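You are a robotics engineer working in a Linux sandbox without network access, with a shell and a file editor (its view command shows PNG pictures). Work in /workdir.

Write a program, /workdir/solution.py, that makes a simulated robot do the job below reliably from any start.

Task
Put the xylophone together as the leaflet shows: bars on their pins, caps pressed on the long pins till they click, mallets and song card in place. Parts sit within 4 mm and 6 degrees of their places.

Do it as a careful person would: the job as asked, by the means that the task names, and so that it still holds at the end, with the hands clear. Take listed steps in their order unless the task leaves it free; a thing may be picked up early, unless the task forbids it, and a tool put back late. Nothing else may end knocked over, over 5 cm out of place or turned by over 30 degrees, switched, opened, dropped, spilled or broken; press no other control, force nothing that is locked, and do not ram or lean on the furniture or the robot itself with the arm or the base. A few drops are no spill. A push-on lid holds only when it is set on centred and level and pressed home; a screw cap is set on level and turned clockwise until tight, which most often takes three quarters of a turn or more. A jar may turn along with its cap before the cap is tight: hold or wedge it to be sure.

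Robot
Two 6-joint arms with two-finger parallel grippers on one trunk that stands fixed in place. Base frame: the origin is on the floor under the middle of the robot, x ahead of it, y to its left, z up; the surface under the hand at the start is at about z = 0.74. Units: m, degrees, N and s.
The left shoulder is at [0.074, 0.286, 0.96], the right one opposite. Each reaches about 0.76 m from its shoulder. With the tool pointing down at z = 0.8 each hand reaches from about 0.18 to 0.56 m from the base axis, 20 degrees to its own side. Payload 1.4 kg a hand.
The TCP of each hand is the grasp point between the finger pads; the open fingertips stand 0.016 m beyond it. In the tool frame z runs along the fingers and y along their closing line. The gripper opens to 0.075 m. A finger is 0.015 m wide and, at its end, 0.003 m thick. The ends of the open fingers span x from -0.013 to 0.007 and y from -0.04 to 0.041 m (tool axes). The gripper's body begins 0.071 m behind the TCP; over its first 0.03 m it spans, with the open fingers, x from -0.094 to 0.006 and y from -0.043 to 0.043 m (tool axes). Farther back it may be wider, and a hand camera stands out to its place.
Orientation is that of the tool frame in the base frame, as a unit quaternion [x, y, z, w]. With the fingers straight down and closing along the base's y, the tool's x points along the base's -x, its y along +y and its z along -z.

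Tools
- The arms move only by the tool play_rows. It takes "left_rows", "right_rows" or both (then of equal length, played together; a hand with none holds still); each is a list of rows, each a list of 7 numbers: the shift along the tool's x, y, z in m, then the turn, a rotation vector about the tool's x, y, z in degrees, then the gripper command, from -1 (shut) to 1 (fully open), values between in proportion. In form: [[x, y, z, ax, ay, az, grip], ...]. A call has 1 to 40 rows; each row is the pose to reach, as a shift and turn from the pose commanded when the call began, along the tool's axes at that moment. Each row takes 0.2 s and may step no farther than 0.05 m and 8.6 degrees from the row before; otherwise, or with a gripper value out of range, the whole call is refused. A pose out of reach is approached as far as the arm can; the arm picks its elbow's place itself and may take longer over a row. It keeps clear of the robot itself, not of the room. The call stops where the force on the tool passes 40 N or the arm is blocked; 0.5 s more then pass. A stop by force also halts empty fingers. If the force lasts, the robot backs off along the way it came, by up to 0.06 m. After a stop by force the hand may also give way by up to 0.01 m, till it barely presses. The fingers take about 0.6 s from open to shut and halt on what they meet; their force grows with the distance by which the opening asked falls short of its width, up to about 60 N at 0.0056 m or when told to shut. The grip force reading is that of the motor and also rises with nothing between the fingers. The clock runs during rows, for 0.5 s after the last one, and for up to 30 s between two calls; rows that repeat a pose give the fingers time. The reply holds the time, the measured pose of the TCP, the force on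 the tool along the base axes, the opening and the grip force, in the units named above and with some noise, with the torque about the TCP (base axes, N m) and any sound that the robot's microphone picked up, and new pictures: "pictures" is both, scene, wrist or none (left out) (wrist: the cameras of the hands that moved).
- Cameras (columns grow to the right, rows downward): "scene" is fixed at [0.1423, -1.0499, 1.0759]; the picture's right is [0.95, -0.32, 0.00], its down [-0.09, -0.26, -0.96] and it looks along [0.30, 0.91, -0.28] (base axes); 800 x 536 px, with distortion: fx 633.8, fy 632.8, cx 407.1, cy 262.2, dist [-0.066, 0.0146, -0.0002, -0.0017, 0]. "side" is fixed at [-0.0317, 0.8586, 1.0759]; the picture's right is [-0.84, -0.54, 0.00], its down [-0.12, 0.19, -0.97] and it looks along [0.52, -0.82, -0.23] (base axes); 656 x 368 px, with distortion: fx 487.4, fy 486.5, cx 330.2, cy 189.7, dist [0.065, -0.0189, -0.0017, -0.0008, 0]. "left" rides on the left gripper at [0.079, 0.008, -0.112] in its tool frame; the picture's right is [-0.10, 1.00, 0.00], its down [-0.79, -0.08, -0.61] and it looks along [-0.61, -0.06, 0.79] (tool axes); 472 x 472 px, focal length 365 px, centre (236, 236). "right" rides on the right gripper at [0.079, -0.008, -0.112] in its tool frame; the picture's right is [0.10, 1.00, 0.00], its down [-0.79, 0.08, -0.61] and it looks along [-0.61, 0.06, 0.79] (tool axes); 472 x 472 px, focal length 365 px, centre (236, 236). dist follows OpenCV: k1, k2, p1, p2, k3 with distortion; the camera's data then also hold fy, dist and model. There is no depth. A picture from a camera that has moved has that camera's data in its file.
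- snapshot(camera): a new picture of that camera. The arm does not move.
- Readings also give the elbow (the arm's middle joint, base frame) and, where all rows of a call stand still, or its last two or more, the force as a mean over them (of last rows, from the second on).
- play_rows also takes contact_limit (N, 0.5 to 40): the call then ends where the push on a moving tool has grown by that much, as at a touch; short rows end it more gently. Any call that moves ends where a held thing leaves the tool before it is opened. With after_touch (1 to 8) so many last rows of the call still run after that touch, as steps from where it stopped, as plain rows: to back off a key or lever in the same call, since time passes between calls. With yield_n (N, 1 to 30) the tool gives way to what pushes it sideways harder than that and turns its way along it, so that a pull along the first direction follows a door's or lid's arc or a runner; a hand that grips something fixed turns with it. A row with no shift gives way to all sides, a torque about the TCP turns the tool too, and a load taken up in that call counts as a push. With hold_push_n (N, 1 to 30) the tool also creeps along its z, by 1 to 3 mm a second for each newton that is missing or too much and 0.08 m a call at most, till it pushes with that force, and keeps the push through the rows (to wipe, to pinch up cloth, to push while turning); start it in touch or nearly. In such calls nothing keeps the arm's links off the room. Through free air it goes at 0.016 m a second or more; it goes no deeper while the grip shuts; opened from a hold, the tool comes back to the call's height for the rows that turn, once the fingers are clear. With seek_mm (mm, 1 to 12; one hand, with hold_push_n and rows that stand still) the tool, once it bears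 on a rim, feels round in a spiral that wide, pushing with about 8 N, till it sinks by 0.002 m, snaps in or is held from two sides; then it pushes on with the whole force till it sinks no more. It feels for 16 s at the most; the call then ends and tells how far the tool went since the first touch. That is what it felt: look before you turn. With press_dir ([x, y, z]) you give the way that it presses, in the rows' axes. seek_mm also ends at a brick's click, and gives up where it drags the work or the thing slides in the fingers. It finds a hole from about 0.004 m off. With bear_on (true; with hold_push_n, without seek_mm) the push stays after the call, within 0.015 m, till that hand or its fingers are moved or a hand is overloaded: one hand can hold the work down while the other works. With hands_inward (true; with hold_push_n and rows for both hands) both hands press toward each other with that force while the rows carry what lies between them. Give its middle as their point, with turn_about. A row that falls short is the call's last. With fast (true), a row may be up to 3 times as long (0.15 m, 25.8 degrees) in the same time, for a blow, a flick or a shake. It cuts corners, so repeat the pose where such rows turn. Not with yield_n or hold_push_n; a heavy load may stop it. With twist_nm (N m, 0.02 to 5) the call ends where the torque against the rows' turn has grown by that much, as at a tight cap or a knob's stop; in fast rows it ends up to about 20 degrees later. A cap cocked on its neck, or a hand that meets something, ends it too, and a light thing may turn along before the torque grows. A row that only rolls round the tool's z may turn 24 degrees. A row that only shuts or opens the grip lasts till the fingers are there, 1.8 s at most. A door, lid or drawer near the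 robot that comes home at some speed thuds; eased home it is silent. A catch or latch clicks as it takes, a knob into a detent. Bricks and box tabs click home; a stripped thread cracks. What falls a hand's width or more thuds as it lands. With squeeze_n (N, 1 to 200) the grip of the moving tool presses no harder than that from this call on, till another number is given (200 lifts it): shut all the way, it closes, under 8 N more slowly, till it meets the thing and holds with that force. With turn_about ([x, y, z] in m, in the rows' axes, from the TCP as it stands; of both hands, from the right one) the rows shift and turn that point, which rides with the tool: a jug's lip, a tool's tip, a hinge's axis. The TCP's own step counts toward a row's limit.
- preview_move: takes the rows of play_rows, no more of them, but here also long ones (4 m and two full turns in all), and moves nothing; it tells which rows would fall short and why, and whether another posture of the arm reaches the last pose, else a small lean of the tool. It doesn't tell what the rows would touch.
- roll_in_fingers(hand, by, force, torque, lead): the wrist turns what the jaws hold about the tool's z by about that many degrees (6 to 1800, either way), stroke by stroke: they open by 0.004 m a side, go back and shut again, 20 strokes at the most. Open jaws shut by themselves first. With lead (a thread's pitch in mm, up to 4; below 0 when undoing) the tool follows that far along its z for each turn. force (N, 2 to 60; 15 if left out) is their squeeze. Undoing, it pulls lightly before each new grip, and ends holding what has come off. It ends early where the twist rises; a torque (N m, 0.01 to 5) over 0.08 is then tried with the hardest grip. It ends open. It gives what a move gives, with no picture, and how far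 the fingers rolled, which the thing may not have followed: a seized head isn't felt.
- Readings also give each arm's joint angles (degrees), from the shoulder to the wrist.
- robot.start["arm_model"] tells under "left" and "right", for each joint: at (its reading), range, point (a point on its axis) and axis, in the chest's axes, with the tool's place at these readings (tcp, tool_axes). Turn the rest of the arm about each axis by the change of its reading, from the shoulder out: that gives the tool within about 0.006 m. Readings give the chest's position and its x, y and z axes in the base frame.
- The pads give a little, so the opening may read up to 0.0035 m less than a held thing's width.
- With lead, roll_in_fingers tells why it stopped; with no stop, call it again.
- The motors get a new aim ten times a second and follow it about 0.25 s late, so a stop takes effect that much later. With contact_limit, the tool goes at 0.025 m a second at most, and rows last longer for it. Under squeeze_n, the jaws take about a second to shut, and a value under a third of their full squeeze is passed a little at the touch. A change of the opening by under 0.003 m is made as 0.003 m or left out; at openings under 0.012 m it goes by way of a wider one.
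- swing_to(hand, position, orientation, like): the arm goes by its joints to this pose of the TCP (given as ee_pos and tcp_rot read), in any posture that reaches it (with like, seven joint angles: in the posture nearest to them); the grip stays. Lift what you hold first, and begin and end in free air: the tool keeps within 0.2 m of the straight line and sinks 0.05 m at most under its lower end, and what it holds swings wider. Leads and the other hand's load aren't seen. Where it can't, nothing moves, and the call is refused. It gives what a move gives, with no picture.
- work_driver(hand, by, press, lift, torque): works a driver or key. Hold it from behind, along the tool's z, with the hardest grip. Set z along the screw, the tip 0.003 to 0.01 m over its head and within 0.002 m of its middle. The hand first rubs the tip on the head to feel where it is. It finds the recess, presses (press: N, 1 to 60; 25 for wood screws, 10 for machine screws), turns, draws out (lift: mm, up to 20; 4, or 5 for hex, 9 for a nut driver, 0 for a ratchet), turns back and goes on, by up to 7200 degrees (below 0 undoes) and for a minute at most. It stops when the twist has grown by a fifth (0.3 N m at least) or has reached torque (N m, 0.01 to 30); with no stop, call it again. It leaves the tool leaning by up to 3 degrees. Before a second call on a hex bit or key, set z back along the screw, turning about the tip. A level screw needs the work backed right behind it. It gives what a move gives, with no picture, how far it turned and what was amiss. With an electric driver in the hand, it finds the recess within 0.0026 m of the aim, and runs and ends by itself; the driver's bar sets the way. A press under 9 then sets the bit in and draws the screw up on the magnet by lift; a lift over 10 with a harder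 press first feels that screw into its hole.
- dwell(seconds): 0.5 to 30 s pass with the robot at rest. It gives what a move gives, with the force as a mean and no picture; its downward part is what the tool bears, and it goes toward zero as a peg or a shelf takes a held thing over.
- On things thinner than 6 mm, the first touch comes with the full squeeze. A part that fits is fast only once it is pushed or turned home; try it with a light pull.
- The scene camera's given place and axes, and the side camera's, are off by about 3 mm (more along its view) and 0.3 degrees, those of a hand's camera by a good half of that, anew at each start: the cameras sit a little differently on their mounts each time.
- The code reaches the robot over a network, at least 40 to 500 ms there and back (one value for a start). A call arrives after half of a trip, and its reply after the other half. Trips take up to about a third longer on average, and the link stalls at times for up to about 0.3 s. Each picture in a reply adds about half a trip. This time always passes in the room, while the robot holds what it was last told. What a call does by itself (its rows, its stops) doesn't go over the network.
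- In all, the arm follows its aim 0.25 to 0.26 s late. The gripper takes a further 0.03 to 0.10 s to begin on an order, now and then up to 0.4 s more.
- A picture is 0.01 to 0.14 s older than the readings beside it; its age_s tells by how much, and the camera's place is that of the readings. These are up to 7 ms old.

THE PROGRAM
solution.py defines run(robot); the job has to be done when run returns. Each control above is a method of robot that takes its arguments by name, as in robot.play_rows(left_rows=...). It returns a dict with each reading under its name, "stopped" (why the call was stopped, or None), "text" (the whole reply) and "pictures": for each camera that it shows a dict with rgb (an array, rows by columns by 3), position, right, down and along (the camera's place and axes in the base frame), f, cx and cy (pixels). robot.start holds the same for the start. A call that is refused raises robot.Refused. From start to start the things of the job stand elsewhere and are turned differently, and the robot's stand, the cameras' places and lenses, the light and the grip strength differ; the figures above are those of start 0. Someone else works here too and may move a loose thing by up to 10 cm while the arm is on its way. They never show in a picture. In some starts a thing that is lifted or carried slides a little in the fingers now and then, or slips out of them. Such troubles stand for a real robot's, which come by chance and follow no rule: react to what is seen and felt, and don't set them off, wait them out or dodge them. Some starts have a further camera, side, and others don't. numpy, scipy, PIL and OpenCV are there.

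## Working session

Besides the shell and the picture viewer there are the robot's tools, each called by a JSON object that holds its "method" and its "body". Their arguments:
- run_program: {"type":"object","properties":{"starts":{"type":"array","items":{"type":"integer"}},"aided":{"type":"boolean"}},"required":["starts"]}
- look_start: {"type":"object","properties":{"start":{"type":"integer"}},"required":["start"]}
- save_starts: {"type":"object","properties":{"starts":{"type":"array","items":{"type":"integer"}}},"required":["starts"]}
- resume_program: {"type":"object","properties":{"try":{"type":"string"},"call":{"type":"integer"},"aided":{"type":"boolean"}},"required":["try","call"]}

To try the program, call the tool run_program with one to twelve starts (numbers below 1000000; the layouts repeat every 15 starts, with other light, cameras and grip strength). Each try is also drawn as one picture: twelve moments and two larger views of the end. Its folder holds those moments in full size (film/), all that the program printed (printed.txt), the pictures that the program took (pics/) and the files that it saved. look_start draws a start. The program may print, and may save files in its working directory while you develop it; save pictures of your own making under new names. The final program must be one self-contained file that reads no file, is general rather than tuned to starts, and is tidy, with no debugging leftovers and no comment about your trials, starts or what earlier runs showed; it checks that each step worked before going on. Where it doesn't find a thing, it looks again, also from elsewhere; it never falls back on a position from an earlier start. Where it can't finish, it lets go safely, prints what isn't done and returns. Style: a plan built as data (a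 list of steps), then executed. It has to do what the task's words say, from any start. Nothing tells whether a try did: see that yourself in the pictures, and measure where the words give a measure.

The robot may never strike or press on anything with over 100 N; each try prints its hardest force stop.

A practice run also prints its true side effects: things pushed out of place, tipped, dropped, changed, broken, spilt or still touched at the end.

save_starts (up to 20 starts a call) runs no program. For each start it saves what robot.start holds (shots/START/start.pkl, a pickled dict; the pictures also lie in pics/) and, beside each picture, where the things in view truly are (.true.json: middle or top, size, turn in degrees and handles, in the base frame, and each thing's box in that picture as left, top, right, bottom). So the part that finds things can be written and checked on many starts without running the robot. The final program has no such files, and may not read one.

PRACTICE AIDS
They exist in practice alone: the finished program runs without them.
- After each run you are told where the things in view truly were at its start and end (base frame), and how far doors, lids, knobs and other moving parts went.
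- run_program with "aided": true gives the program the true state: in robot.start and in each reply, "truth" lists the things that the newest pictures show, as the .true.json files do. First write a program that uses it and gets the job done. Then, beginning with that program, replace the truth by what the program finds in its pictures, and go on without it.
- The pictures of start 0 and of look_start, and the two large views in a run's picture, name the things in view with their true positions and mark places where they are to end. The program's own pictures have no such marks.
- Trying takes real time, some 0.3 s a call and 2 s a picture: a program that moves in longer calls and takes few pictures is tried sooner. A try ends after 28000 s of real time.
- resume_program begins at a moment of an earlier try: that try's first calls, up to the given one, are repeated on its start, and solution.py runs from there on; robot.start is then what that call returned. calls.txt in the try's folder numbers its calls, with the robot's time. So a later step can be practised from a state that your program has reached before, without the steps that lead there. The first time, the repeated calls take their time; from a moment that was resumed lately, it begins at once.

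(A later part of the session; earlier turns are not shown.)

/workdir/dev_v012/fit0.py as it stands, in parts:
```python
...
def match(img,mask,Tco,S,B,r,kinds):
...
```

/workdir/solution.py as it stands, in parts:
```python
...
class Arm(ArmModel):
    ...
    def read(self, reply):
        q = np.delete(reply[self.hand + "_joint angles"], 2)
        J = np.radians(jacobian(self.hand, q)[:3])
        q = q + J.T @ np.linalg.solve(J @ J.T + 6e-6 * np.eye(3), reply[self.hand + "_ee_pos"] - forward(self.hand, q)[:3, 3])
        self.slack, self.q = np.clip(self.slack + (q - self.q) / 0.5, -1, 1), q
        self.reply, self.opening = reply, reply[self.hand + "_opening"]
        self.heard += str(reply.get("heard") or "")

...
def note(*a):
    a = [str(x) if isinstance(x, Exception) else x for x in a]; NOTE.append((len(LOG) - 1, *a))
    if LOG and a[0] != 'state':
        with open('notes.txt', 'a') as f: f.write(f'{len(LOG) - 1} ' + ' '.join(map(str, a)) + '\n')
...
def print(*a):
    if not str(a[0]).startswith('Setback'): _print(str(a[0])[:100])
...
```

```bash
cd /workdir/dev; sed -n 1,340p g_skills.py
```

```text
# ----------------------------------------------------------------------------- the work

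# Places of the left hand, as x, y, z, heading and tilt, from which its camera covers its half of the table.
SURVEY = [(0.21, 0.53, 0.97, -5, -5), (0.26, 0.42, 0.95, -5, 20), (0.32, 0.48, 0.96, -70, -5), (0.38, 0.6, 0.98, -70, -20),
          (0.49, 0.52, 0.93, -10, 20), (0.52, 0.47, 0.95, 30, 20), (0.54, 0.41, 0.94, 5, 20), (0.54, 0.29, 0.94, -20, 20),
          (0.52, 0.18, 0.92, -20, 20), (0.46, 0.16, 0.95, -90, 15), (0.26, 0.25, 0.98, -45, 5), (0.37, 0.1, 1.01, 85, -20),
          (0.21, 0.03, 0.93, 20, 20)]
# How far over its seat a part first meets the frame, and how hard the fingers hold it.
ENTRY = {"bar": LONG_PIN_TOP - FELT_TOP, "cap": LONG_PIN_TOP - CAP_SEAT, "mallet": 0.0097, "card": 0.0137}
SQUEEZE = {"bar": 200, "cap": 45, "mallet": 200, "card": 50, "frame": 200}
PRESSES = (8, 13, 18, 23, 28, 32)
# Offsets in mm, along and across the hand's heading, for one try after another at seating a part.
NUDGES = [(0, 0), (0, 0), (1.5, 0), (-1.5, 0), (0, 1.2), (0, -1.2), (3, 0), (-3, 0)]
NEARBY = np.array([0.003, 0.003, 0.0012, 0.004, 0.004, 0.02])
SAGGED = np.array([0.004, 0.004, 0.004, 0.004, 0.004, 0.02])
AROUND = np.array([0.012, 0.012, 0.0012, 0.004, 0.004, 0.05])
FRAME_NEARBY = np.array([0.002, 0.002, 0.001, 0.003, 0.003, 0.008])
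SEATED = {"bar": np.array([0.002, 0.002, 0.003, 0.02, 0.04, 0.02]), "mallet": np.array([0.004, 0.001, 0.002, 0.001, 0.02, 0.01]),
          "card": np.array([0.002, 0.0005, 0.003, 0.05, 0.03, 0.008])}
IN_HAND = np.array([0.002, 0.0015, 0.0015, 0.015, 0.03, 0.02])
SLID = np.array([0.005, 0.0015, 0.005, 0.03, 0.2, 0.03])
PAD = np.array([0, 0, 0.012])
mm = lambda T: (vector6(T) * [1e3, 1e3, 1e3, 57.3, 57.3, 57.3]).round(1)  # dev
fs = lambda f: f and f'{f.seen}/{f.share:.2f}{"" if f.by_colour else "c"}({f.fine[0]}/{f.fine[1]})'  # dev


class Worker:
    def __init__(self, robot):
        self.arms = [Arm(robot, hand) for hand in SIDE]
        self.scene = Scene()
        self.planner = Planner(self.scene, self.arms)
        self.busy, self.move, self.replans = None, None, 0

    # Getting about and looking

    def use(self, arm):
        """Gets the other arm out of the way. A stop changes the aims of both arms, so this one's is set anew."""
        other = self.busy
        if other not in (None, arm):
            self.travel(other, PARK[other.hand])
        self.busy = arm
        if arm and not (arm is other and arm.in_step):
            arm.swing(arm.q)

    def travel(self, arm, T):
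        self.use(arm)
        arm.follow(self.planner.route(arm, arm.angles(T)))

    def sweep(self):
        """Pictures of the whole table."""
        looks = []
        self.use(None)
        for arm in self.arms:
            self.use(arm)
            s, arm.grip = SIDE[arm.hand], arm.grip if arm.held else -0.8
            for x, y, z, heading, tilt in SURVEY:
                arm.follow([inverse(arm.hand, pose(tool_rot(s * heading, tilt), (x, s * y, z)))])
                looks.append(arm.look())
            self.use(None)
        return looks

    def look_at(self, arm, point, distances, count):
        """Pictures of a point, from places as unlike as can be."""
        sight = apply(MOUNT[arm.hand], np.outer(distances, unit(np.array([0, -0.3, 1]))))
        poses = np.array([pose(R, point - R @ s) for s in sight for heading in range(-130, 131, 26)
                          for R in (tool_rot(heading, tilt, lean) for tilt in (-15, 5, 25) for lean in (-20, 0, 20))])
        poses = poses[(self.planner.strain(arm, poses) < 1.6) & (poses[:, 2, 3] > 0.86) & (poses[:, 0, 3] < 0.6)]
        if len(poses):
            poses = poses[gaps(hand_spheres(0.075), poses, self.planner.obstacles(arm.held), 0.04).min(1) > 0.035]
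        q, looks = inverse(arm.hand, poses) * (2, 2, 2, 2, 2, 1), []
        chosen = [np.argmin(norm(q - arm.q * (2, 2, 2, 2, 2, 1)))] if len(poses) else []
        while len(chosen) < min(count, len(q)):
            chosen.append(np.argmax(norm(q[:, None] - q[chosen]).min(1)))
        for k in sorted(chosen, key=lambda k: q[k, 5] * np.sign(-arm.q[5])):
            arm.grip = arm.grip if arm.held else -0.8
            self.travel(arm, poses[k])
            looks.append(arm.look())
        return looks

    def find(self, thing, fallen=False):
        """Looks for a lost thing round where it last was, and then everywhere. Tells whether it was found."""
        looks, scene = [], self.scene
        if thing.T is not None:
            near = np.r_[thing.T[:2, 3], TABLE]
            for arm in sorted(self.arms, key=lambda arm: norm(PAN_AXIS[arm.hand] - near)):
                looks += self.look_at(arm, near, (0.28, 0.36, 0.44), 5 if fallen else 3)
                if looks and (scene.locate_fallen if fallen else scene.locate)(thing, looks):
                    note('found', thing.name, mm(thing.T), thing.score)
                    return True
        looks += self.sweep()
        if not (scene.locate(thing, looks) or scene.locate_fallen(thing, looks)) and thing.loose:
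            thing.T = None
        note('found by sweep' if not thing.lost else 'NOT FOUND', thing.name, thing.T is not None and mm(thing.T), thing.score)
        return not thing.lost

    def spot(self, thing, look):
        """A fit of a thing within 2 cm of where it is thought to be, or None."""
        others = self.scene.in_front(thing)
        rough = fit_thing(look, thing, thing.T, AROUND, (60, 30, 12), others)
        fit = recognise(look, thing, thing.T, NEARBY, others)
        for spread, better_by in ((NEARBY, 0.05), (SAGGED, 0.12)) if rough else ():
            rival = recognise(look, thing, rough.T, spread, others)
            if rival and (not fit or rival.share > fit.share + better_by):
                fit = rival
        note('sight', thing.name, fs(fit), fit and mm(inv(thing.T) @ fit.T))
        return fit if fit and norm((fit.T - thing.T)[:3, 3]) < 0.02 else None

    def sight(self, thing, look):
        """Corrects the pose of a thing that the hand is about to touch.

        A shift along the line of sight is the arm's sag. One across it calls for a new look at the neighbours and a new plan.
        """
        def unsagged(fit):
            ray = (fit.T - look.camera)[:3, 3]
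            return shifted(fit.T, ray * (fit.thing.T - fit.T)[2, 3] / ray[2])

        fit = self.spot(thing, look)
        if not fit:
            thing.lose()
            raise Setback(f"the {thing.name} is not where it was")
        shift, turn = norm((unsagged(fit) - thing.T)[:2, 3]), norm(vector6(inv(thing.T) @ fit.T)[3:])
        if shift > 0.007 + 0.004 * self.replans or turn > 0.09:
            neighbours = [t for t in self.scene.known(thing) if t.loose and (footprint(t) & footprint(thing, 0.03)).any()]
            for fit in filter(None, [fit] + [self.spot(t, look) for t in neighbours]):
                self.scene.place(fit.thing, unsagged(fit))
            self.move, self.replans = None, self.replans + 1
            raise Setback(f"the {thing.name} lies a little aside")
        self.replans = 0
        self.scene.place(thing, fit.T)

    def sight_held(self, arm, look, goal):
        """Corrects the pose of the thing in the hand. Tells whether it has swung round in the fingers."""
        thing, tool, A = arm.held, look.camera @ inv(arm.mount()), adjoint(inv(arm.first_hold) @ pose(p=PAD))
        if not arm.grips(thing):
            raise Setback(f"the {thing.name} has slipped out")
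        firm, slid = (recognise(look, thing, tool @ arm.first_hold, A @ np.diag(s ** 2) @ A.T) for s in (IN_HAND, SLID))
        note('held', thing.name, *[x for f in (firm, slid) for x in (fs(f), f and mm(pose(p=-PAD) @ inv(tool) @ f.T @ inv(arm.first_hold) @ pose(p=PAD)))])
        share = firm.share if firm else 0.5
        fit = slid if slid and share < 0.62 and slid.share > share + 0.14 else firm
        arm.hold = inv(tool) @ fit.T if fit else arm.hold
        thing.T = tool @ arm.hold
        swung = thing.kind != "cap" and norm(vector6(inv(arm.first_hold) @ arm.hold)[3:]) > 0.1
        if swung:
            note('SLID', thing.name)
            arm.first_hold = arm.hold
            if self.planner.leeway(arm, goal[None])[0] < 0.001:
                raise Setback(f"the {thing.name} has slid too far in the fingers")
        return swung

    def fit_base(self, base, look, T):
        held = [arm.held for arm in self.arms if arm.held]
        fit = fit_thing(look, base, T, FRAME_NEARBY, (10, 5, 3, 2), self.scene.in_front(base) + held)
        note('base', fs(fit), fit and mm(inv(T) @ fit.T))
        return fit if fit and fit.share > 0.45 else None

    def sight_base(self, base, look, T):
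        """The pose, near T, of the frame or the stand as this picture shows it."""
        fit = self.fit_base(base, look, T)
        if not fit:
            base.lose()
            raise Setback(f"the {base.name} is not where it was")
        return fit.T

    def offset(self, thing, looks):
        """How a seated part lies against its place, measured by the frame in the same pictures; None if it is not seen."""
        frame, spread, fits = self.scene.frame, SEATED[thing.kind], []
        for look in looks:
            base = self.fit_base(frame, look, frame.T)
            if base:
                look.camera = frame.T @ inv(base.in_camera)
                fits.append(recognise(look, thing, thing.T, spread, self.scene.in_front(thing)))
                note('SEATED', thing.name, fs(fits[-1]), fits[-1] and mm(inv(thing.T) @ fits[-1].T))
        fits = list(filter(None, fits))
        if fits: note('OFFSET', thing.name, mm(inv(thing.T) @ fuse(thing.T, spread, fits, thing.T)))  # dev
        return vector6(inv(thing.T) @ fuse(thing.T, spread, fits, thing.T)) if fits else None

    def inspect(self, thing):
        """Looks whether a part lies in its seat. One that does not is loose again."""
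        def in_place(offset):
            limit = 0.0022 if thing.kind == "mallet" else 0.003
            return offset is not None and norm(offset[:3]) < limit and norm(offset[4:]) < 0.05

        arm, middle = self.busy or self.arms[0], (thing.T @ thing.boxes[-1].T)[:3, 3]
        if thing.kind == "bar" and in_place(self.offset(thing, [arm.look()])):
            return
        looks = []
        for arm in sorted(self.arms, key=lambda other: other is not arm):
            looks += self.look_at(arm, middle, (0.21, 0.25), 3)
            offset = self.offset(thing, looks)
            if offset is not None:
                break
        else:
            if self.scene.locate(thing, self.sweep()):
                thing.seat = None
            thing.lost = False
            raise Setback(f"the {thing.name} is not seen in its seat")
        if not in_place(offset):
            thing.T, thing.seat = thing.T @ step6(offset), None
            raise Setback(f"the {thing.name} does not lie right in its seat")

    # Handling things

    def grasp(self, move):
        arm, thing, self.move = move.arm, move.thing, move
        note('GRASP', thing.name, arm.hand, thing.T[:3, 3], 'tilt', round(np.degrees(np.arccos(-move.poses[0][2, 2]))), 'cost', round(move.cost, 1), 'to', move.goal[:3, 3])
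        self.use(arm)
        arm.grip = move.opening / 0.0375 - 1
        self.travel(arm, arm.raised(move.poses[0], 0.05))
        self.sight(thing, arm.look())
        thing.T = thing.T @ move.turn
        goal = thing.T @ move.grasp
        arm.glide(shifted(goal, UP * 0.025), rest=0)
        arm.glide(shifted(goal, UP * 0.006), step=0.005)
        arm.poise(goal, PAD, 0.0015)
        arm.lower(arm.landing(goal, PAD)[0][1])
        arm.set_grip(0, squeeze_n=SQUEEZE[thing.kind])
        note('shut', arm.opening, mm(inv(goal) @ arm.T))
        if not arm.grips(thing):
            arm.set_grip(move.opening)
            thing.lose()
            raise Setback(f"the fingers missed the {thing.name}")
        centred = step6(vector6(inv(arm.T) @ goal) * (1, 0, 1, 0, 1, 0))
        arm.held, arm.hold = thing, centred @ inv(move.grasp)
        arm.first_hold = arm.hold

    def take(self, move):
        self.grasp(move)
        self.sight_held(move.arm, move.arm.look(), move.goal)
        move.arm.rise(0.05)

    def release(self, arm):
        """Eases off, opens the fingers as far as there is room, and lifts the hand."""
        opening = self.planner.room(arm.held, arm.T[None], self.planner.obstacles(arm.held))[0][0]
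        arm.set_grip(0)
        arm.set_grip(opening)
        arm.held = None
        arm.rise(0.05)

    def put(self, arm, goal):
        """Lays the thing in the hand on the table."""
        thing = arm.held
        self.travel(arm, arm.raised(goal @ inv(arm.hold), 0.03))
        self.sight_held(arm, arm.look(), goal)
        arm.glide(shifted(goal, UP * 0.005) @ inv(arm.hold), step=0.006, rest=0)
        arm.glide(goal @ inv(arm.hold), (0, 0, -2.5), step=0.003)
        note('PUT', thing.name, mm(inv(goal) @ arm.T @ arm.hold))
        off = (arm.T @ arm.hold - goal)[:3, 3]
        if off[2] > 0.007:
            self.planner.blocked |= footprint(thing, 0.02, goal)
            raise Setback(f"something lies where the {thing.name} was to be put")
        thing.T = shifted(goal, off * (1, 1, 0))
        self.release(arm)

    def line_up(self, arm, base, F, seat, above):
        """Looks and trims in turn till the thing in the hand will land so far above its seat, and lowers it there.

        Gives the base's pose as seen, and whether the hand was free to be trimmed.
        """
        turn_tolerance = 3.0 if arm.held.kind == "cap" else 0.5
        arm.glide(shifted(F @ seat, above + 0.007 * UP) @ inv(arm.hold), step=0.005)
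        for _ in range(4):
            look = arm.look()
            swung = self.sight_held(arm, look, F @ seat)
            F = self.sight_base(base, look, F)
            T = shifted(F @ seat, above) @ inv(arm.hold)
            lack, miss, turn, _ = arm.landing(T, arm.hold[:3, 3])
            note('line', round(miss * 1e3, 2), round(turn, 2), round(lack[1], 2))
            if swung:
                arm.glide(shifted(T, 0.007 * UP), step=0.005)
            elif miss < 0.0009 and turn < 1.4 * turn_tolerance and lack[1] > 0.1:
                break
            elif not arm.poise(T, arm.hold[:3, 3], 0.0006, turn_tolerance):
                return F, False
        arm.lower(arm.landing(T, arm.hold[:3, 3])[0][1] + 0.5, 1)
        return F, True

    def sink(self, arm, T, entry):
        """Pushes the thing in the hand down to T, harder only once it has entered. Tells whether it got there."""
        for height, force in [(entry - 0.007, 1.5), (0, 3)] + [(0, 8)] * (arm.held.kind == "card"):
            arm.glide(shifted(T, UP * height) @ inv(arm.hold), (0, 0, -force), step=0.003, rest=2)
            _, aside, above = (inv(T) @ arm.T @ arm.hold)[:3, 3]
            note('TRY', arm.held.name, force, mm(inv(T) @ arm.T @ arm.hold))
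            if above > entry - 0.003 or abs(aside) > 0.007:
                break
            if height == 0 and above < 0.004:
                return True
        return False

    def insert(self, arm, base, seat):
        """Lowers the thing in the hand into its seat on the base. Gives the base's pose as seen.

        A thing that meets the base early hangs askew, so the next try starts that much higher.
        """
        thing, F, entry = arm.held, levelled(base.T), ENTRY[arm.held.kind]
        self.travel(arm, arm.raised(F @ seat @ inv(arm.hold), entry + 0.025))
        look = arm.look()
        self.sight_held(arm, look, F @ seat)
        F = self.sight_base(base, look, F)
        for along, across in NUDGES:
            heading = unit(-arm.T[:3, 0] * (1, 1, 0))
            nudge = 0.001 * (along * heading + across * np.cross(UP, heading))
            F, free = self.line_up(arm, base, F, seat, UP * entry + nudge)
            note('lowered', free, (along, across), mm(inv(F @ seat) @ arm.T @ arm.hold))
            if free and self.sink(arm, shifted(F @ seat, nudge), entry):
                return F
            above = (inv(F @ seat) @ arm.T @ arm.hold)[2, 3]
            if not free or above > entry + 0.004:
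                entry = min(max(above, entry + 0.004), ENTRY[thing.kind] + 0.012)
            note('MISS', thing.name, round(entry * 1e3)); arm.look()  # dev
            arm.glide(shifted(arm.T, UP * (entry + 0.007 - above)), step=0.004, rest=0)
        raise Setback(f"the {thing.name} does not go into its seat")

    def press_home(self, arm, T):
        """Presses the cap in the hand down, harder and harder, till it clicks."""
        with suppress(Setback):
            for force in PRESSES:
                if "snap" not in arm.heard:
                    arm.glide(T @ inv(arm.hold), (0, 0, -force), step=0.003, rest=2)
                    note('press', force, arm.heard, mm(inv(T) @ arm.T @ arm.hold))
        if "snap" not in arm.heard:
            raise Setback(f"the {arm.held.name} does not click")

    def even_out(self, arm, T):
        """Slides the mallet in the hand along its cradles till it lies at T."""
        beyond = 0.0
        for _ in range(6):
            off = (inv(T) @ arm.T @ arm.hold)[0, 3]
            note('even', mm(inv(T) @ arm.T @ arm.hold))
            if abs(off) < 0.0012:
                break
            beyond -= 0.4 * off
            arm.glide(T @ pose(p=(beyond, 0, 0)) @ inv(arm.hold), (0, 0, -1), step=0.003, rest=2)

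    def seat(self, arm, goal):
        """Puts the thing in the hand into its place on the frame."""
        thing, frame = arm.held, self.scene.frame
        seat, arm.heard = inv(frame.T) @ goal, ""
        F = self.insert(arm, frame, seat)
        if thing.kind == "cap":
```

```bash
cd /workdir/dev; sed -n 340,530p g_skills.py; cat h_run.py y_note.py z_log.py
```

```text
        if thing.kind == "cap":
            self.press_home(arm, F @ seat)
        elif thing.kind == "mallet":
            self.even_out(arm, F @ seat)
        thing.seat = seat
        self.scene.place(frame, levelled(F))
        self.release(arm)

    def draw(self, stroke):
        """Draws a thing nearer with the shut fingertips."""
        arm, thing, before, self.move = stroke.arm, stroke.thing, stroke.thing.T, stroke
        note('STROKE', thing.name, arm.hand, 'hook' if stroke.hooked else 'press', thing.T[:3, 3], round(yaw_of(thing.T)), '->', stroke.path[-1][:3, 3], round(yaw_of(stroke.path[-1])))
        self.use(arm)
        arm.grip = -1.0
        self.travel(arm, arm.raised(stroke.poses[0], 0.045))
        self.sight(thing, arm.look())
        poses, press = thing.T @ inv(before) @ stroke.poses, 2.5 if stroke.hooked else 4.0
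        arm.glide(shifted(poses[0], UP * 0.02), rest=0)
        arm.glide(shifted(poses[0], UP * 0.006), step=0.004)
        if not stroke.hooked:
            tip = lowest_tip(poses[0, :3, :3])
            arm.poise(poses[0], tip, 0.001, 8.0, 0.55)
            arm.lower(arm.landing(poses[0], tip)[0][1], press)
        else:
            arm.glide(poses[0], (0, 0, -press), step=0.002)
        note('down', mm(inv(poses[0]) @ arm.T), (apply(arm.T, lowest_tip(poses[0, :3, :3])) - apply(poses[0], lowest_tip(poses[0, :3, :3]))) * 1e3); arm.look()  # dev
        thing.T = stroke.path[-1]
        thing.lose()
        for last, T in zip(poses, poses[1:]):
            arm.glide(T, press * (0.7 * unit((T - last)[:3, 3]) - UP), step=0.005, rest=0)
            note('drag', (apply(arm.T, lowest_tip(T[:3, :3])) - apply(T, lowest_tip(T[:3, :3]))) * 1e3)
            if (arm.T - T)[2, 3] < -0.008:
                break
        arm.rise(0.05)
        if self.find(thing) and np.abs(apply(thing.T, thing.boxes[-1].corners).max(0) - apply(before, thing.boxes[-1].corners).max(0)).max() < 0.005:
            raise Setback(f"the {thing.name} did not come along")

    def tow(self, move):
        """Slides the frame over the table, and finds it again."""
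        arm, frame = move.arm, move.thing
        self.grasp(move)
        goal = move.goal @ inv(arm.hold)
        pull = 6 * unit((goal - arm.T)[:3, 3] * (1, 1, 0))
        for _ in range(3):
            arm.glide(goal, pull, np.cross((move.goal - goal)[:3, 3], pull) * UP)
            lag = (goal - arm.T)[:3, 3] * (1, 1, 0)
            note('towed', pull, mm(inv(move.goal) @ arm.T @ arm.hold))
            if lag @ unit(pull) < 0.008:
                break
            pull += 150 * lag
        self.scene.place(frame, levelled(arm.T @ arm.hold))
        frame.lose()
        self.release(arm)
        if not self.find(frame) or norm((frame.T - move.goal)[:2, 3]) > 0.03:
            raise Setback("the frame did not come along")
        note('frame now', mm(inv(move.goal) @ frame.T))

    def make_way(self, wishes):
        """Makes one move toward one of these wishes. Tells whether there was one."""
        move = self.planner.next_move(wishes)
        if isinstance(move, Stroke):
            self.draw(move)
        elif move:
            self.take(move)
            self.put(move.arm, move.goal)
        return move is not None

    # After a setback

    def back_off(self):
        """Lets go of what is not to be lifted or has slipped out, and lifts the hand clear."""
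        arm, scene = self.busy or self.arms[0], self.scene
        thing = arm.held
        if thing:
            arm.set_grip(0)
        if thing and (thing is scene.frame or thing.seat is not None or not arm.grips(thing)):
            if thing.seat is None:
                scene.place(thing, levelled(arm.T @ arm.hold))
                thing.lose()
                note('LET GO', thing.name, (arm.T @ arm.hold)[:3, 3], arm.opening)
            arm.held = None
            arm.set_grip(arm.opening + 0.016)
        if arm.T[2, 3] < TABLE + 0.11:
            arm.rise(0.05)

    def stand_card(self, arm):
        """Stands the card in the hand in its stand or in the frame's slot, by choice in the one that it is not at."""
        card, stand = self.scene.card, self.scene.stand
        goals = np.concatenate([T @ TURNS["card"] for T in (shifted(stand.T, UP * 0.006), self.planner.goal_of(card))])
        k = np.argmax(np.minimum(self.planner.leeway(arm, goals), 0.001) + 0.001 * norm((goals - arm.T)[:, :3, 3]))
        if k < 2:
            seat = inv(stand.T) @ goals[k]
            card.T = levelled(self.insert(arm, stand, seat)) @ seat
            self.release(arm)
        else:
            self.seat(arm, goals[k])

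    def empty_hands(self):
        for arm in self.arms:
            if arm.held is self.scene.card:
                self.stand_card(arm)
            elif arm.held:
                self.put(arm, self.planner.set_down(arm))

    def lay_down(self):
        """The last resort for a thing in a hand: it is lowered till it rests on what is under it, and let go."""
        for arm in filter(lambda arm: arm.held, self.arms):
            goal = arm.T
            while goal[2, 3] > TABLE and (arm.T - goal)[2, 3] < 0.008:
                goal = shifted(goal, -0.005 * UP)
                arm.glide(goal, step=0.005, rest=0)
            self.release(arm)

    def park(self):
        self.use(None)

    def recover(self, thorough):
        """Gets the hands free and finds what is lost. To be thorough, it looks over the whole table again."""
        scene, held = self.scene, [arm.held for arm in self.arms]
        self.planner.shunned += [self.move] * (self.move is not None)
        self.move = None
        self.back_off()
        if thorough:
            scene.locate_all(self.sweep(), held)
        for thing in scene.known():
            if thing.lost and not self.find(thing, thing in held) and thing is scene.frame:
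                raise Setback("the frame is nowhere to be seen")
        self.empty_hands()

    # The steps of the plan

    def survey(self):
        for arm in self.arms[::-1]:
            arm.swing(arm.angles(PARK[arm.hand]))
        looks, scene = self.sweep(), self.scene
        scene.sketch(self.arms, looks)
        if scene.frame.lost:
            raise Setback("the frame is nowhere to be seen")
        for arm in self.arms:
            looks += self.look_at(arm, scene.frame.T[:3, 3], (0.27, 0.34, 0.42), 6)
        scene.calibrate_finely(self.arms, looks)
        scene.locate_all(looks)
        note('missing', [t.name for t in scene.things if t.lost])

    def settle_frame(self):
        """Clears a way and slides the frame to where the arms reach its free places. Tells whether it had to."""
        scene, planner, frame = self.scene, self.planner, self.scene.frame
        path = planner.best_home()
        note('HOME', frame.T[:3, 3], round(yaw_of(frame.T)), path[-1][:3, 3])
        if len(path) == 1:
            return False
        way = np.any([footprint(frame, 0.018, T) for T in path], 0)
        planner.home, planner.reserved = path[-1], way
        try:
            for _ in range(20):
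                lying = [t for t in scene.known() if t.loose and (footprint(t) & way & ~footprint(frame, 0.018)).any()]
                if not self.make_way([(thing, planner.goal_of(thing)) for thing in lying]):
                    break
        finally:
            planner.home, planner.reserved = None, np.zeros_like(way)
        move = not lying and planner.tow(path[-1])
        if not move:
            raise Setback("there is no way to slide the frame")
        self.tow(move)
        return True

    def install(self, kind, place):
        """Brings a part of this kind to the place with this number, and checks that it sits there."""
        planner = self.planner
        parts = [t for t in self.scene.parts if t.kind == kind and (kind != "bar" or t.index == place)]
        for _ in range(14):
            for part in parts:
                if part.seat is not None and norm((part.seat - seat_of(part, place))[:3, 3]) < 0.01:
                    return kind == "cap" or self.inspect(part)
            free = [t for t in parts if t.seat is None]
            if all(t.lost for t in free) and not self.find(free[0]):
                raise Setback(f"the {free[0].name} is nowhere to be seen")
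            free = [t for t in free if not t.lost]
            fallen = [t for t in free if (footprint(t) & footprint(self.scene.frame)).any()]
            wishes = [(t, planner.goal_of(t, place)) for t in fallen or free]
            moves = [planner.direct(*wish) for wish in wishes]
            if any(moves):
                move = min(filter(None, moves), key=lambda move: move.cost)
                self.take(move)
                self.seat(move.arm, move.goal)
            elif not self.make_way(wishes) and not self.settle_frame():
                break
        raise Setback(f"there is no way to bring a {kind} to its place")


# ----------------------------------------------------------------------------- the plan

MALLETS = ("first", "second")
PLAN = ([("look over the table", Worker.survey, ()), ("bring the frame within reach", Worker.settle_frame, ())]
        + [(f"put the {colour} bar on its pins", Worker.install, ("bar", i)) for i, colour in enumerate(COLOURS)]
        + [(f"press a cap on the {colour} bar's long pin", Worker.install, ("cap", i)) for i, colour in enumerate(COLOURS)]
        + [("bring the cradles and the slot within reach", Worker.settle_frame, ())]
        + [(f"lay the {which} mallet in its cradles", Worker.install, ("mallet", i)) for i, which in enumerate(MALLETS)]
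        + [("stand the song card in its slot", Worker.install, ("card", 0))]
        + [(f"see that the {which} mallet still lies right", Worker.install, ("mallet", i)) for i, which in enumerate(MALLETS)])
# Each of these is tried at the end, whatever became of the one before.
LEAVING = [Worker.back_off, Worker.empty_hands, Worker.back_off, Worker.lay_down, Worker.park, Worker.back_off, Worker.park]
TRIES = 12


def carry_out(worker, robot, words, skill, arguments):
    """Tries a step till it works, and tells whether it did."""
    worker.planner.shunned = []
    for attempt in range(TRIES):
        try:
            if attempt:
                worker.recover(thorough=attempt % 3 == 0)
            skill(worker, *arguments)
            return True
        except (Setback, robot.Refused) as setback:
            note('SETBACK', words, setback)
            print(f"Setback: {setback}.")
    return False


def run(robot):
    worker, steps = Worker(robot), list(PLAN)
    while steps and carry_out(worker, robot, *steps[0]):
        save_state(worker, steps[0][0])  # dev
        steps.pop(0)
    save_state(worker, 'end')  # dev
    for skill in LEAVING:
        with suppress(Setback, robot.Refused):
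            skill(worker)
    print("Not done: " + "; ".join(words for words, _, _ in steps) + "." if steps else "The xylophone is put together.")

LOG, NOTE = [], []
def note(*a):
    a = [str(x) if isinstance(x, Exception) else x for x in a]; NOTE.append((len(LOG) - 1, *a))
    if LOG and a[0] != 'state':
        with open('notes.txt', 'a') as f: f.write(f'{len(LOG) - 1} ' + ' '.join(map(str, a)) + '\n')
np.set_printoptions(precision=4, suppress=True, linewidth=170)
def save_state(w, tag='', *more):
    import pickle, copy
    robot = w.arms[0].robot
    for a in w.arms: a.robot = None
    note('saved', tag, round(max(a.reply.get('clock', 0) for a in w.arms)))
    d = {'arms': [{k: v for k, v in a.__dict__.items() if k not in ('reply', 'held')} | {'held': a.held and a.held.name} for a in w.arms],
         'things': {t.name: (t.T, t.seat, t.lost) for t in w.scene.things}, 'busy': w.busy and w.busy.hand, 'extra': {k: v for k, v in w.__dict__.items() if k not in ('arms', 'scene', 'planner', 'busy', 'move')}}
    pickle.dump(d, open(f'state_{len(LOG) - 1}.pkl', 'wb'))
    for a in w.arms: a.robot = robot
def load_state(w, d):
    robot = w.arms[0].robot; by = {t.name: t for t in w.scene.things}
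    for a, v in zip(w.arms, d['arms']):
        a.__dict__.update(v); a.robot = robot; a.held = by.get(v['held'])
        if d['busy'] == a.hand: w.busy = a
    for n, v in d['things'].items(): by[n].T, by[n].seat, by[n].lost = v[0], v[1], v[2] if isinstance(v[2], bool) else v[0] is None
    w.__dict__.update(d['extra'])
def resume(robot, path):
    import pickle
    w = Worker(robot); load_state(w, pickle.load(open('/workdir/runs/' + path + '.pkl', 'rb'))); return w


# ---- development only
import pickle, time, gzip
class Logged:
    def __init__(s, robot):
        s.robot, s.start, s.Refused, s.log = robot, robot.start, robot.Refused, LOG
        s.keep('start', {}, robot.start)
    def keep(s, name, kw, r):
        r = dict(r); r['pictures'] = {c: {k: v for k, v in p.items() if k != 'rgb'} for c, p in (r.get('pictures') or {}).items()}
        t = r.get('text', ''); r['text'] = '\n'.join(l for l in t.split('\n') if not l.startswith(('left_', 'right_', 'chest', 'clock')) and 'joints allow' not in l)
        kw = {k: np.float32(v) if k.endswith('_rows') else v for k, v in kw.items()}
        s.log.append((name, kw, r, time.process_time()))
        if r.get('stopped') or (r.get('heard') and r['heard'] != 'snap'): note('EVENT', r.get('stopped'), r.get('heard'))
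    def __getattr__(s, name):
        def call(**kw):
            r = getattr(s.robot, name)(**kw); s.keep(name, kw, r); return r
        return call
_run, _print, _fit = run, print, fit_thing
def print(*a):
    if not str(a[0]).startswith('Setback'): _print(str(a[0])[:100])
def fit_thing(look, thing, T, spread, reaches=(10, 5, 3), others=(), by_colour=True):
    if reaches in ((14, 7, 4, 3), (10, 5, 3, 2)) or thing.kind == 'cap' and reaches == (14, 7, 3, 2):
        NOTE.append((len(LOG) - 1, 'fit', thing.name, T, spread, {o.name: o.T for o in others}, look.camera, look.q, look.slack))
    return _fit(look, thing, T, spread, reaches, others, by_colour)
def run(robot):
    R = Logged(robot)
    try: _run(R)
    except Exception:
        import traceback; note('CRASH', traceback.format_exc()); _print('CRASH', traceback.format_exc()[-300:])
    finally:
        with gzip.open('log.pkl.gz', 'wb') as f: pickle.dump((R.log, NOTE), f)
```

```bash
cd /workdir/dev; cat > final.py <<'EOF'
"""Builds /workdir/solution.py from the sources, without the development notes."""
import ast, glob, re, sys
src = ''.join(open(f).read() for f in sorted(glob.glob('/workdir/dev/[a-h]_*.py')))
lines = [l for l in src.split('\n') if not l.rstrip().endswith('# dev') and not re.match(r'\s*(if [^:]*: )?note\(', l)]
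out = '\n'.join(lines)
tree = ast.parse(out)
assert 'note(' not in out and '# dev' not in out
open(sys.argv[1] if len(sys.argv) > 1 else '/workdir/solution.py', 'w').write(out)
names = [n.id for n in ast.walk(tree) if isinstance(n, ast.Name) and isinstance(n.ctx, ast.Load)] + [n.attr for n in ast.walk(tree) if isinstance(n, ast.Attribute) and isinstance(n.ctx, ast.Load)]
for n in ast.walk(tree):
    if isinstance(n, (ast.FunctionDef, ast.ClassDef)) and n.name not in names and not n.name.startswith('__'): print('unused def', n.name)
    if isinstance(n, ast.Name) and isinstance(n.ctx, ast.Store) and n.id not in names and n.id != '_': print('unused name', n.id, n.lineno)
    if isinstance(n, ast.Attribute) and isinstance(n.ctx, ast.Store) and n.attr not in names: print('unused attr', n.attr, n.lineno)
for f in ast.walk(tree):
    if isinstance(f, ast.FunctionDef):
        loads = {n.id for n in ast.walk(f) if isinstance(n, ast.Name) and isinstance(n.ctx, ast.Load)}
        for n in ast.walk(f):
            if isinstance(n, ast.Name) and isinstance(n.ctx, ast.Store) and n.id not in loads and n.id != '_': print('unused local', f.name, n.id, n.lineno)
        for a in f.args.args:
            if a.arg not in loads and a.arg != 'self': print('unused arg', f.name, a.arg)
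print(len(lines), 'lines; longer than 120:', sum(len(l) > 120 for l in lines), '; longest', max(map(len, lines)))
EOF
python3 final.py /tmp/f.py; python3 -m pyflakes /tmp/f.py 2>&1 | head; awk 'length > 120 {print FILENAME": "FNR": "length}' /tmp/f.py | wc -l; awk 'length > 126 {print FNR": "length": "$0}' /tmp/f.py
```

```text
unused def project
unused arg carry_out words
unused arg rested mallet
2179 lines; longer than 120: 38 ; longest 149
python3.13: No module named pyflakes
38
319: 138:                  [Outline(None, round_edges(profile, count=36, sides=sides)), Outline(None, round_edges(profile[1:], count=24), True)], i)
371: 127:     return Thing("leaflet", "fixture", [Box((0.09 + 0.025 * k, 0, 0.045 * k + 0.0225), (0.1, 0.23, 0.0225)) for k in range(6)])
965: 128:             foot = [(layer, Box((0.01, 0, 0), (0.01, 0.21, 1)), 0, 1.0), (layer, Box((-0.012, 0, 0), (0.01, 0.21, 1)), 0, -0.7)]
992: 127:         """Looks for a thing on the table and, if it is a bar or a mallet, also askew on others. Tells whether it was found."""
1246: 129:     points = [apply(box.T, np.stack(np.meshgrid(*[np.linspace(-h, h, int(h / 0.005) + 2) for h in box.half]), -1).reshape(-1, 3))
1533: 135:                 if ((gaps(hand, poses[k], others)[:, :-1] > least).all() and gaps(hand[hand[:, 2] < -0.04], poses[k], []).min() > 0.007
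1548: 134:             move = self.carry(thing, goal, None, fixed) or thing.loose and (self.relay(thing, goal, fixed) or self.rake(thing, fixed))
1658: 129: SEATED = {"bar": np.array([0.002, 0.002, 0.003, 0.02, 0.04, 0.02]), "mallet": np.array([0.004, 0.001, 0.002, 0.001, 0.02, 0.01]),
1991: 149:         if self.find(thing) and np.abs(apply(thing.T, thing.boxes[-1].corners).max(0) - apply(before, thing.boxes[-1].corners).max(0)).max() < 0.005:
2151: 128:         + [(f"see that the {which} mallet still lies right", Worker.install, ("mallet", i)) for i, which in enumerate(MALLETS)])
```

```bash
cd /workdir/dev; cat ../tmp/ed.py 2>/dev/null || cat tmp/ed.py; ls . tmp ../tmp 2>/dev/null | head -100; awk 'length > 120 && length <= 126 {print FNR": "length": "$0}' /tmp/f.py
```

```text
def sub(path,a,b,n=1):
    path='/workdir/dev/'+path; s=open(path).read(); assert s.count(a)>=1,(path,a); assert n==0 or s.count(a)==n,(path,a,s.count(a)); open(path,'w').write(s.replace(a,b))
def between(path,a,b,new):
    path='/workdir/dev/'+path; s=open(path).read(); i=s.index(a); j=len(s) if b is None else s.index(b,i); open(path,'w').write(s[:i]+new+s[j:])
.:
a_base.py
b_things.py
build.sh
c_vision.py
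d_scene.py
e_arm.py
exp1.py
exp10.py
exp11.py
exp12.py
exp2.py
exp3.py
exp4.py
exp5.py
exp6.py
exp7.py
exp8.py
exp9.py
expc.py
f_plan.py
final.py
fit0.py
g_skills.py
h_run.py
kin.py
lib.py
u.py
y_note.py
z_log.py

../tmp:
H.npy
H118.npy
M_left.npy
M_right.npy
a.png
b.png
ba.py
ba2.py
ba3.py
c0.pkl
c1.pkl
c1.py
c10.pkl
c11.pkl
c12.pkl
c13.pkl
c14.pkl
c2.pkl
c2.py
c3.pkl
c3.py
c4.pkl
c4.py
c5.pkl
c6.pkl
c7.pkl
c8.pkl
c9.pkl
cal1.pkl
cal2.pkl
cal3.pkl
cases
cov.py
cp.py
d1.py
d2.py
d3.py
d4.py
d5.py
d6.py
d7.py
d8.py
dev_v1
e.py
e1.py
e2.py
e3.py
e30.py
e31.py
e32.py
e33.py
e4.py
e5.py
e6.py
ed.py
em.py
f_plan_v1.py
fake.py
g_skills_v1.py
geo.pkl
geo.py
h1.py
h2.py
h3.py
h4.py
h5.py
h6.py
h7.py
353: 123:     outlines = [Outline("warm", box_edges(board, 0.006)), Outline("felt", [r for f in felts for r in box_edges(f, 0.004)])]
406: 121:                    for low, high, least in (table[material] for table in (MATERIALS, IN_GLARE) if material in table)], 0)
414: 123:                             for back, thick, z in ((-0.006, 0.003, 0.016), (-0.029, 0.008, -0.008), (-0.08, 0.029, -0.06)))
677: 126:         total, weight = (np.bincount(self.cells, w, np.prod(GRID_SHAPE)) for w in (self.weight * (2 * like - 1), self.weight))
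681: 122:         return self.average(np.max([ramp(self.white, 1.2, 1.4) if m == "white" else likeness(self.hue, self.saturation, m)
697: 121:     grid = CELL * np.stack(np.meshgrid(np.arange(-radius, radius + 1), np.arange(-radius, radius + 1), [0]), -1)[:, :, 0]
891: 121:         self.things = [self.frame, *self.bars, *self.mallets, self.stand, self.card, self.rack, self.leaflet, *self.caps]
942: 121:             return search_shape(layers, range(0, 360, 4) if thing.T is None else yaw_of(thing.T) + np.arange(-60, 61, 4))
951: 121:             found = search_shape([(ball, Box((0, 0, 0), [0.008] * 3), 0.014, 0.5), (handle, thing.boxes[1], 0.012, 0.5)],
1087: 126:         q = q + J.T @ np.linalg.solve(J @ J.T + 6e-6 * np.eye(3), reply[self.hand + "_ee_pos"] - forward(self.hand, q)[:3, 3])
1137: 121:         points = np.array([np.interp(np.r_[0, np.cumsum(pace)] / pace.sum() * marks[-1], marks, c) for c in corners.T]).T
1264: 121:             np.minimum.at(result[:, k], rows[n], np.min([box.distance(local) for box in thing.boxes], 0) - spheres[m, 3])
1292: 125:             spots = [((x * thing.boxes[0].half[0], 0, 0.0015), 0, 2 * x * x) for x in (0, -0.3, 0.3, -0.6, 0.6, -0.88, 0.88)]
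1484: 122:         """For each of these poses of the thing in the hand, the hand's gap to other things; -1 if it cannot get there."""
1501: 122:         ways = (np.array(list(PAN_AXIS.values()))[:, None] - apply(T, thing.boxes[-1].corners)).reshape(-1, 3) * (1, 1, 0)
1530: 126:             poses = np.array([[pose(R, point - R @ lowest_tip(R)) for point in track] for track in tracks for R, _ in shapes])
1551: 123:             near = np.r_[gaps(hand_spheres(move.opening), move.poses, loose), gaps(thing_spheres(thing), move.path, loose)]
1574: 125:         """A carry that slides the frame to the goal by a rail, a cradle or the slot, pulling as nearly in line as can be."""
1580: 123:         return self.carry(frame, goal, np.where(near.min(1) > 0.002, costs, np.inf), [t for t in others if t.seat is None])
1627: 125:             corners = [arm.q] + [arm.angles(T) for T in (tops[0], *(arm.raised(T, 0, pull) for T in tops), tops[1])] + [goal]
1644: 123: SURVEY = [(0.21, 0.53, 0.97, -5, -5), (0.26, 0.42, 0.95, -5, 20), (0.32, 0.48, 0.96, -70, -5), (0.38, 0.6, 0.98, -70, -20),
1645: 122:           (0.49, 0.52, 0.93, -10, 20), (0.52, 0.47, 0.95, 30, 20), (0.54, 0.41, 0.94, 5, 20), (0.54, 0.29, 0.94, -20, 20),
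1646: 123:           (0.52, 0.18, 0.92, -20, 20), (0.46, 0.16, 0.95, -90, 15), (0.26, 0.25, 0.98, -45, 5), (0.37, 0.1, 1.01, 85, -20),
1746: 126:         A shift along the line of sight is the arm's sag. One across it calls for a new look at the neighbours and a new plan.
1758: 122:             neighbours = [t for t in self.scene.known(thing) if t.loose and (footprint(t) & footprint(thing, 0.03)).any()]
1797: 123:         """How a seated part lies against its place, measured by the frame in the same pictures; None if it is not seen."""
2147: 123:         + [(f"press a cap on the {colour} bar's long pin", Worker.install, ("cap", i)) for i, colour in enumerate(COLOURS)]
2153: 124: LEAVING = [Worker.back_off, Worker.empty_hands, Worker.back_off, Worker.lay_down, Worker.park, Worker.back_off, Worker.park]
```

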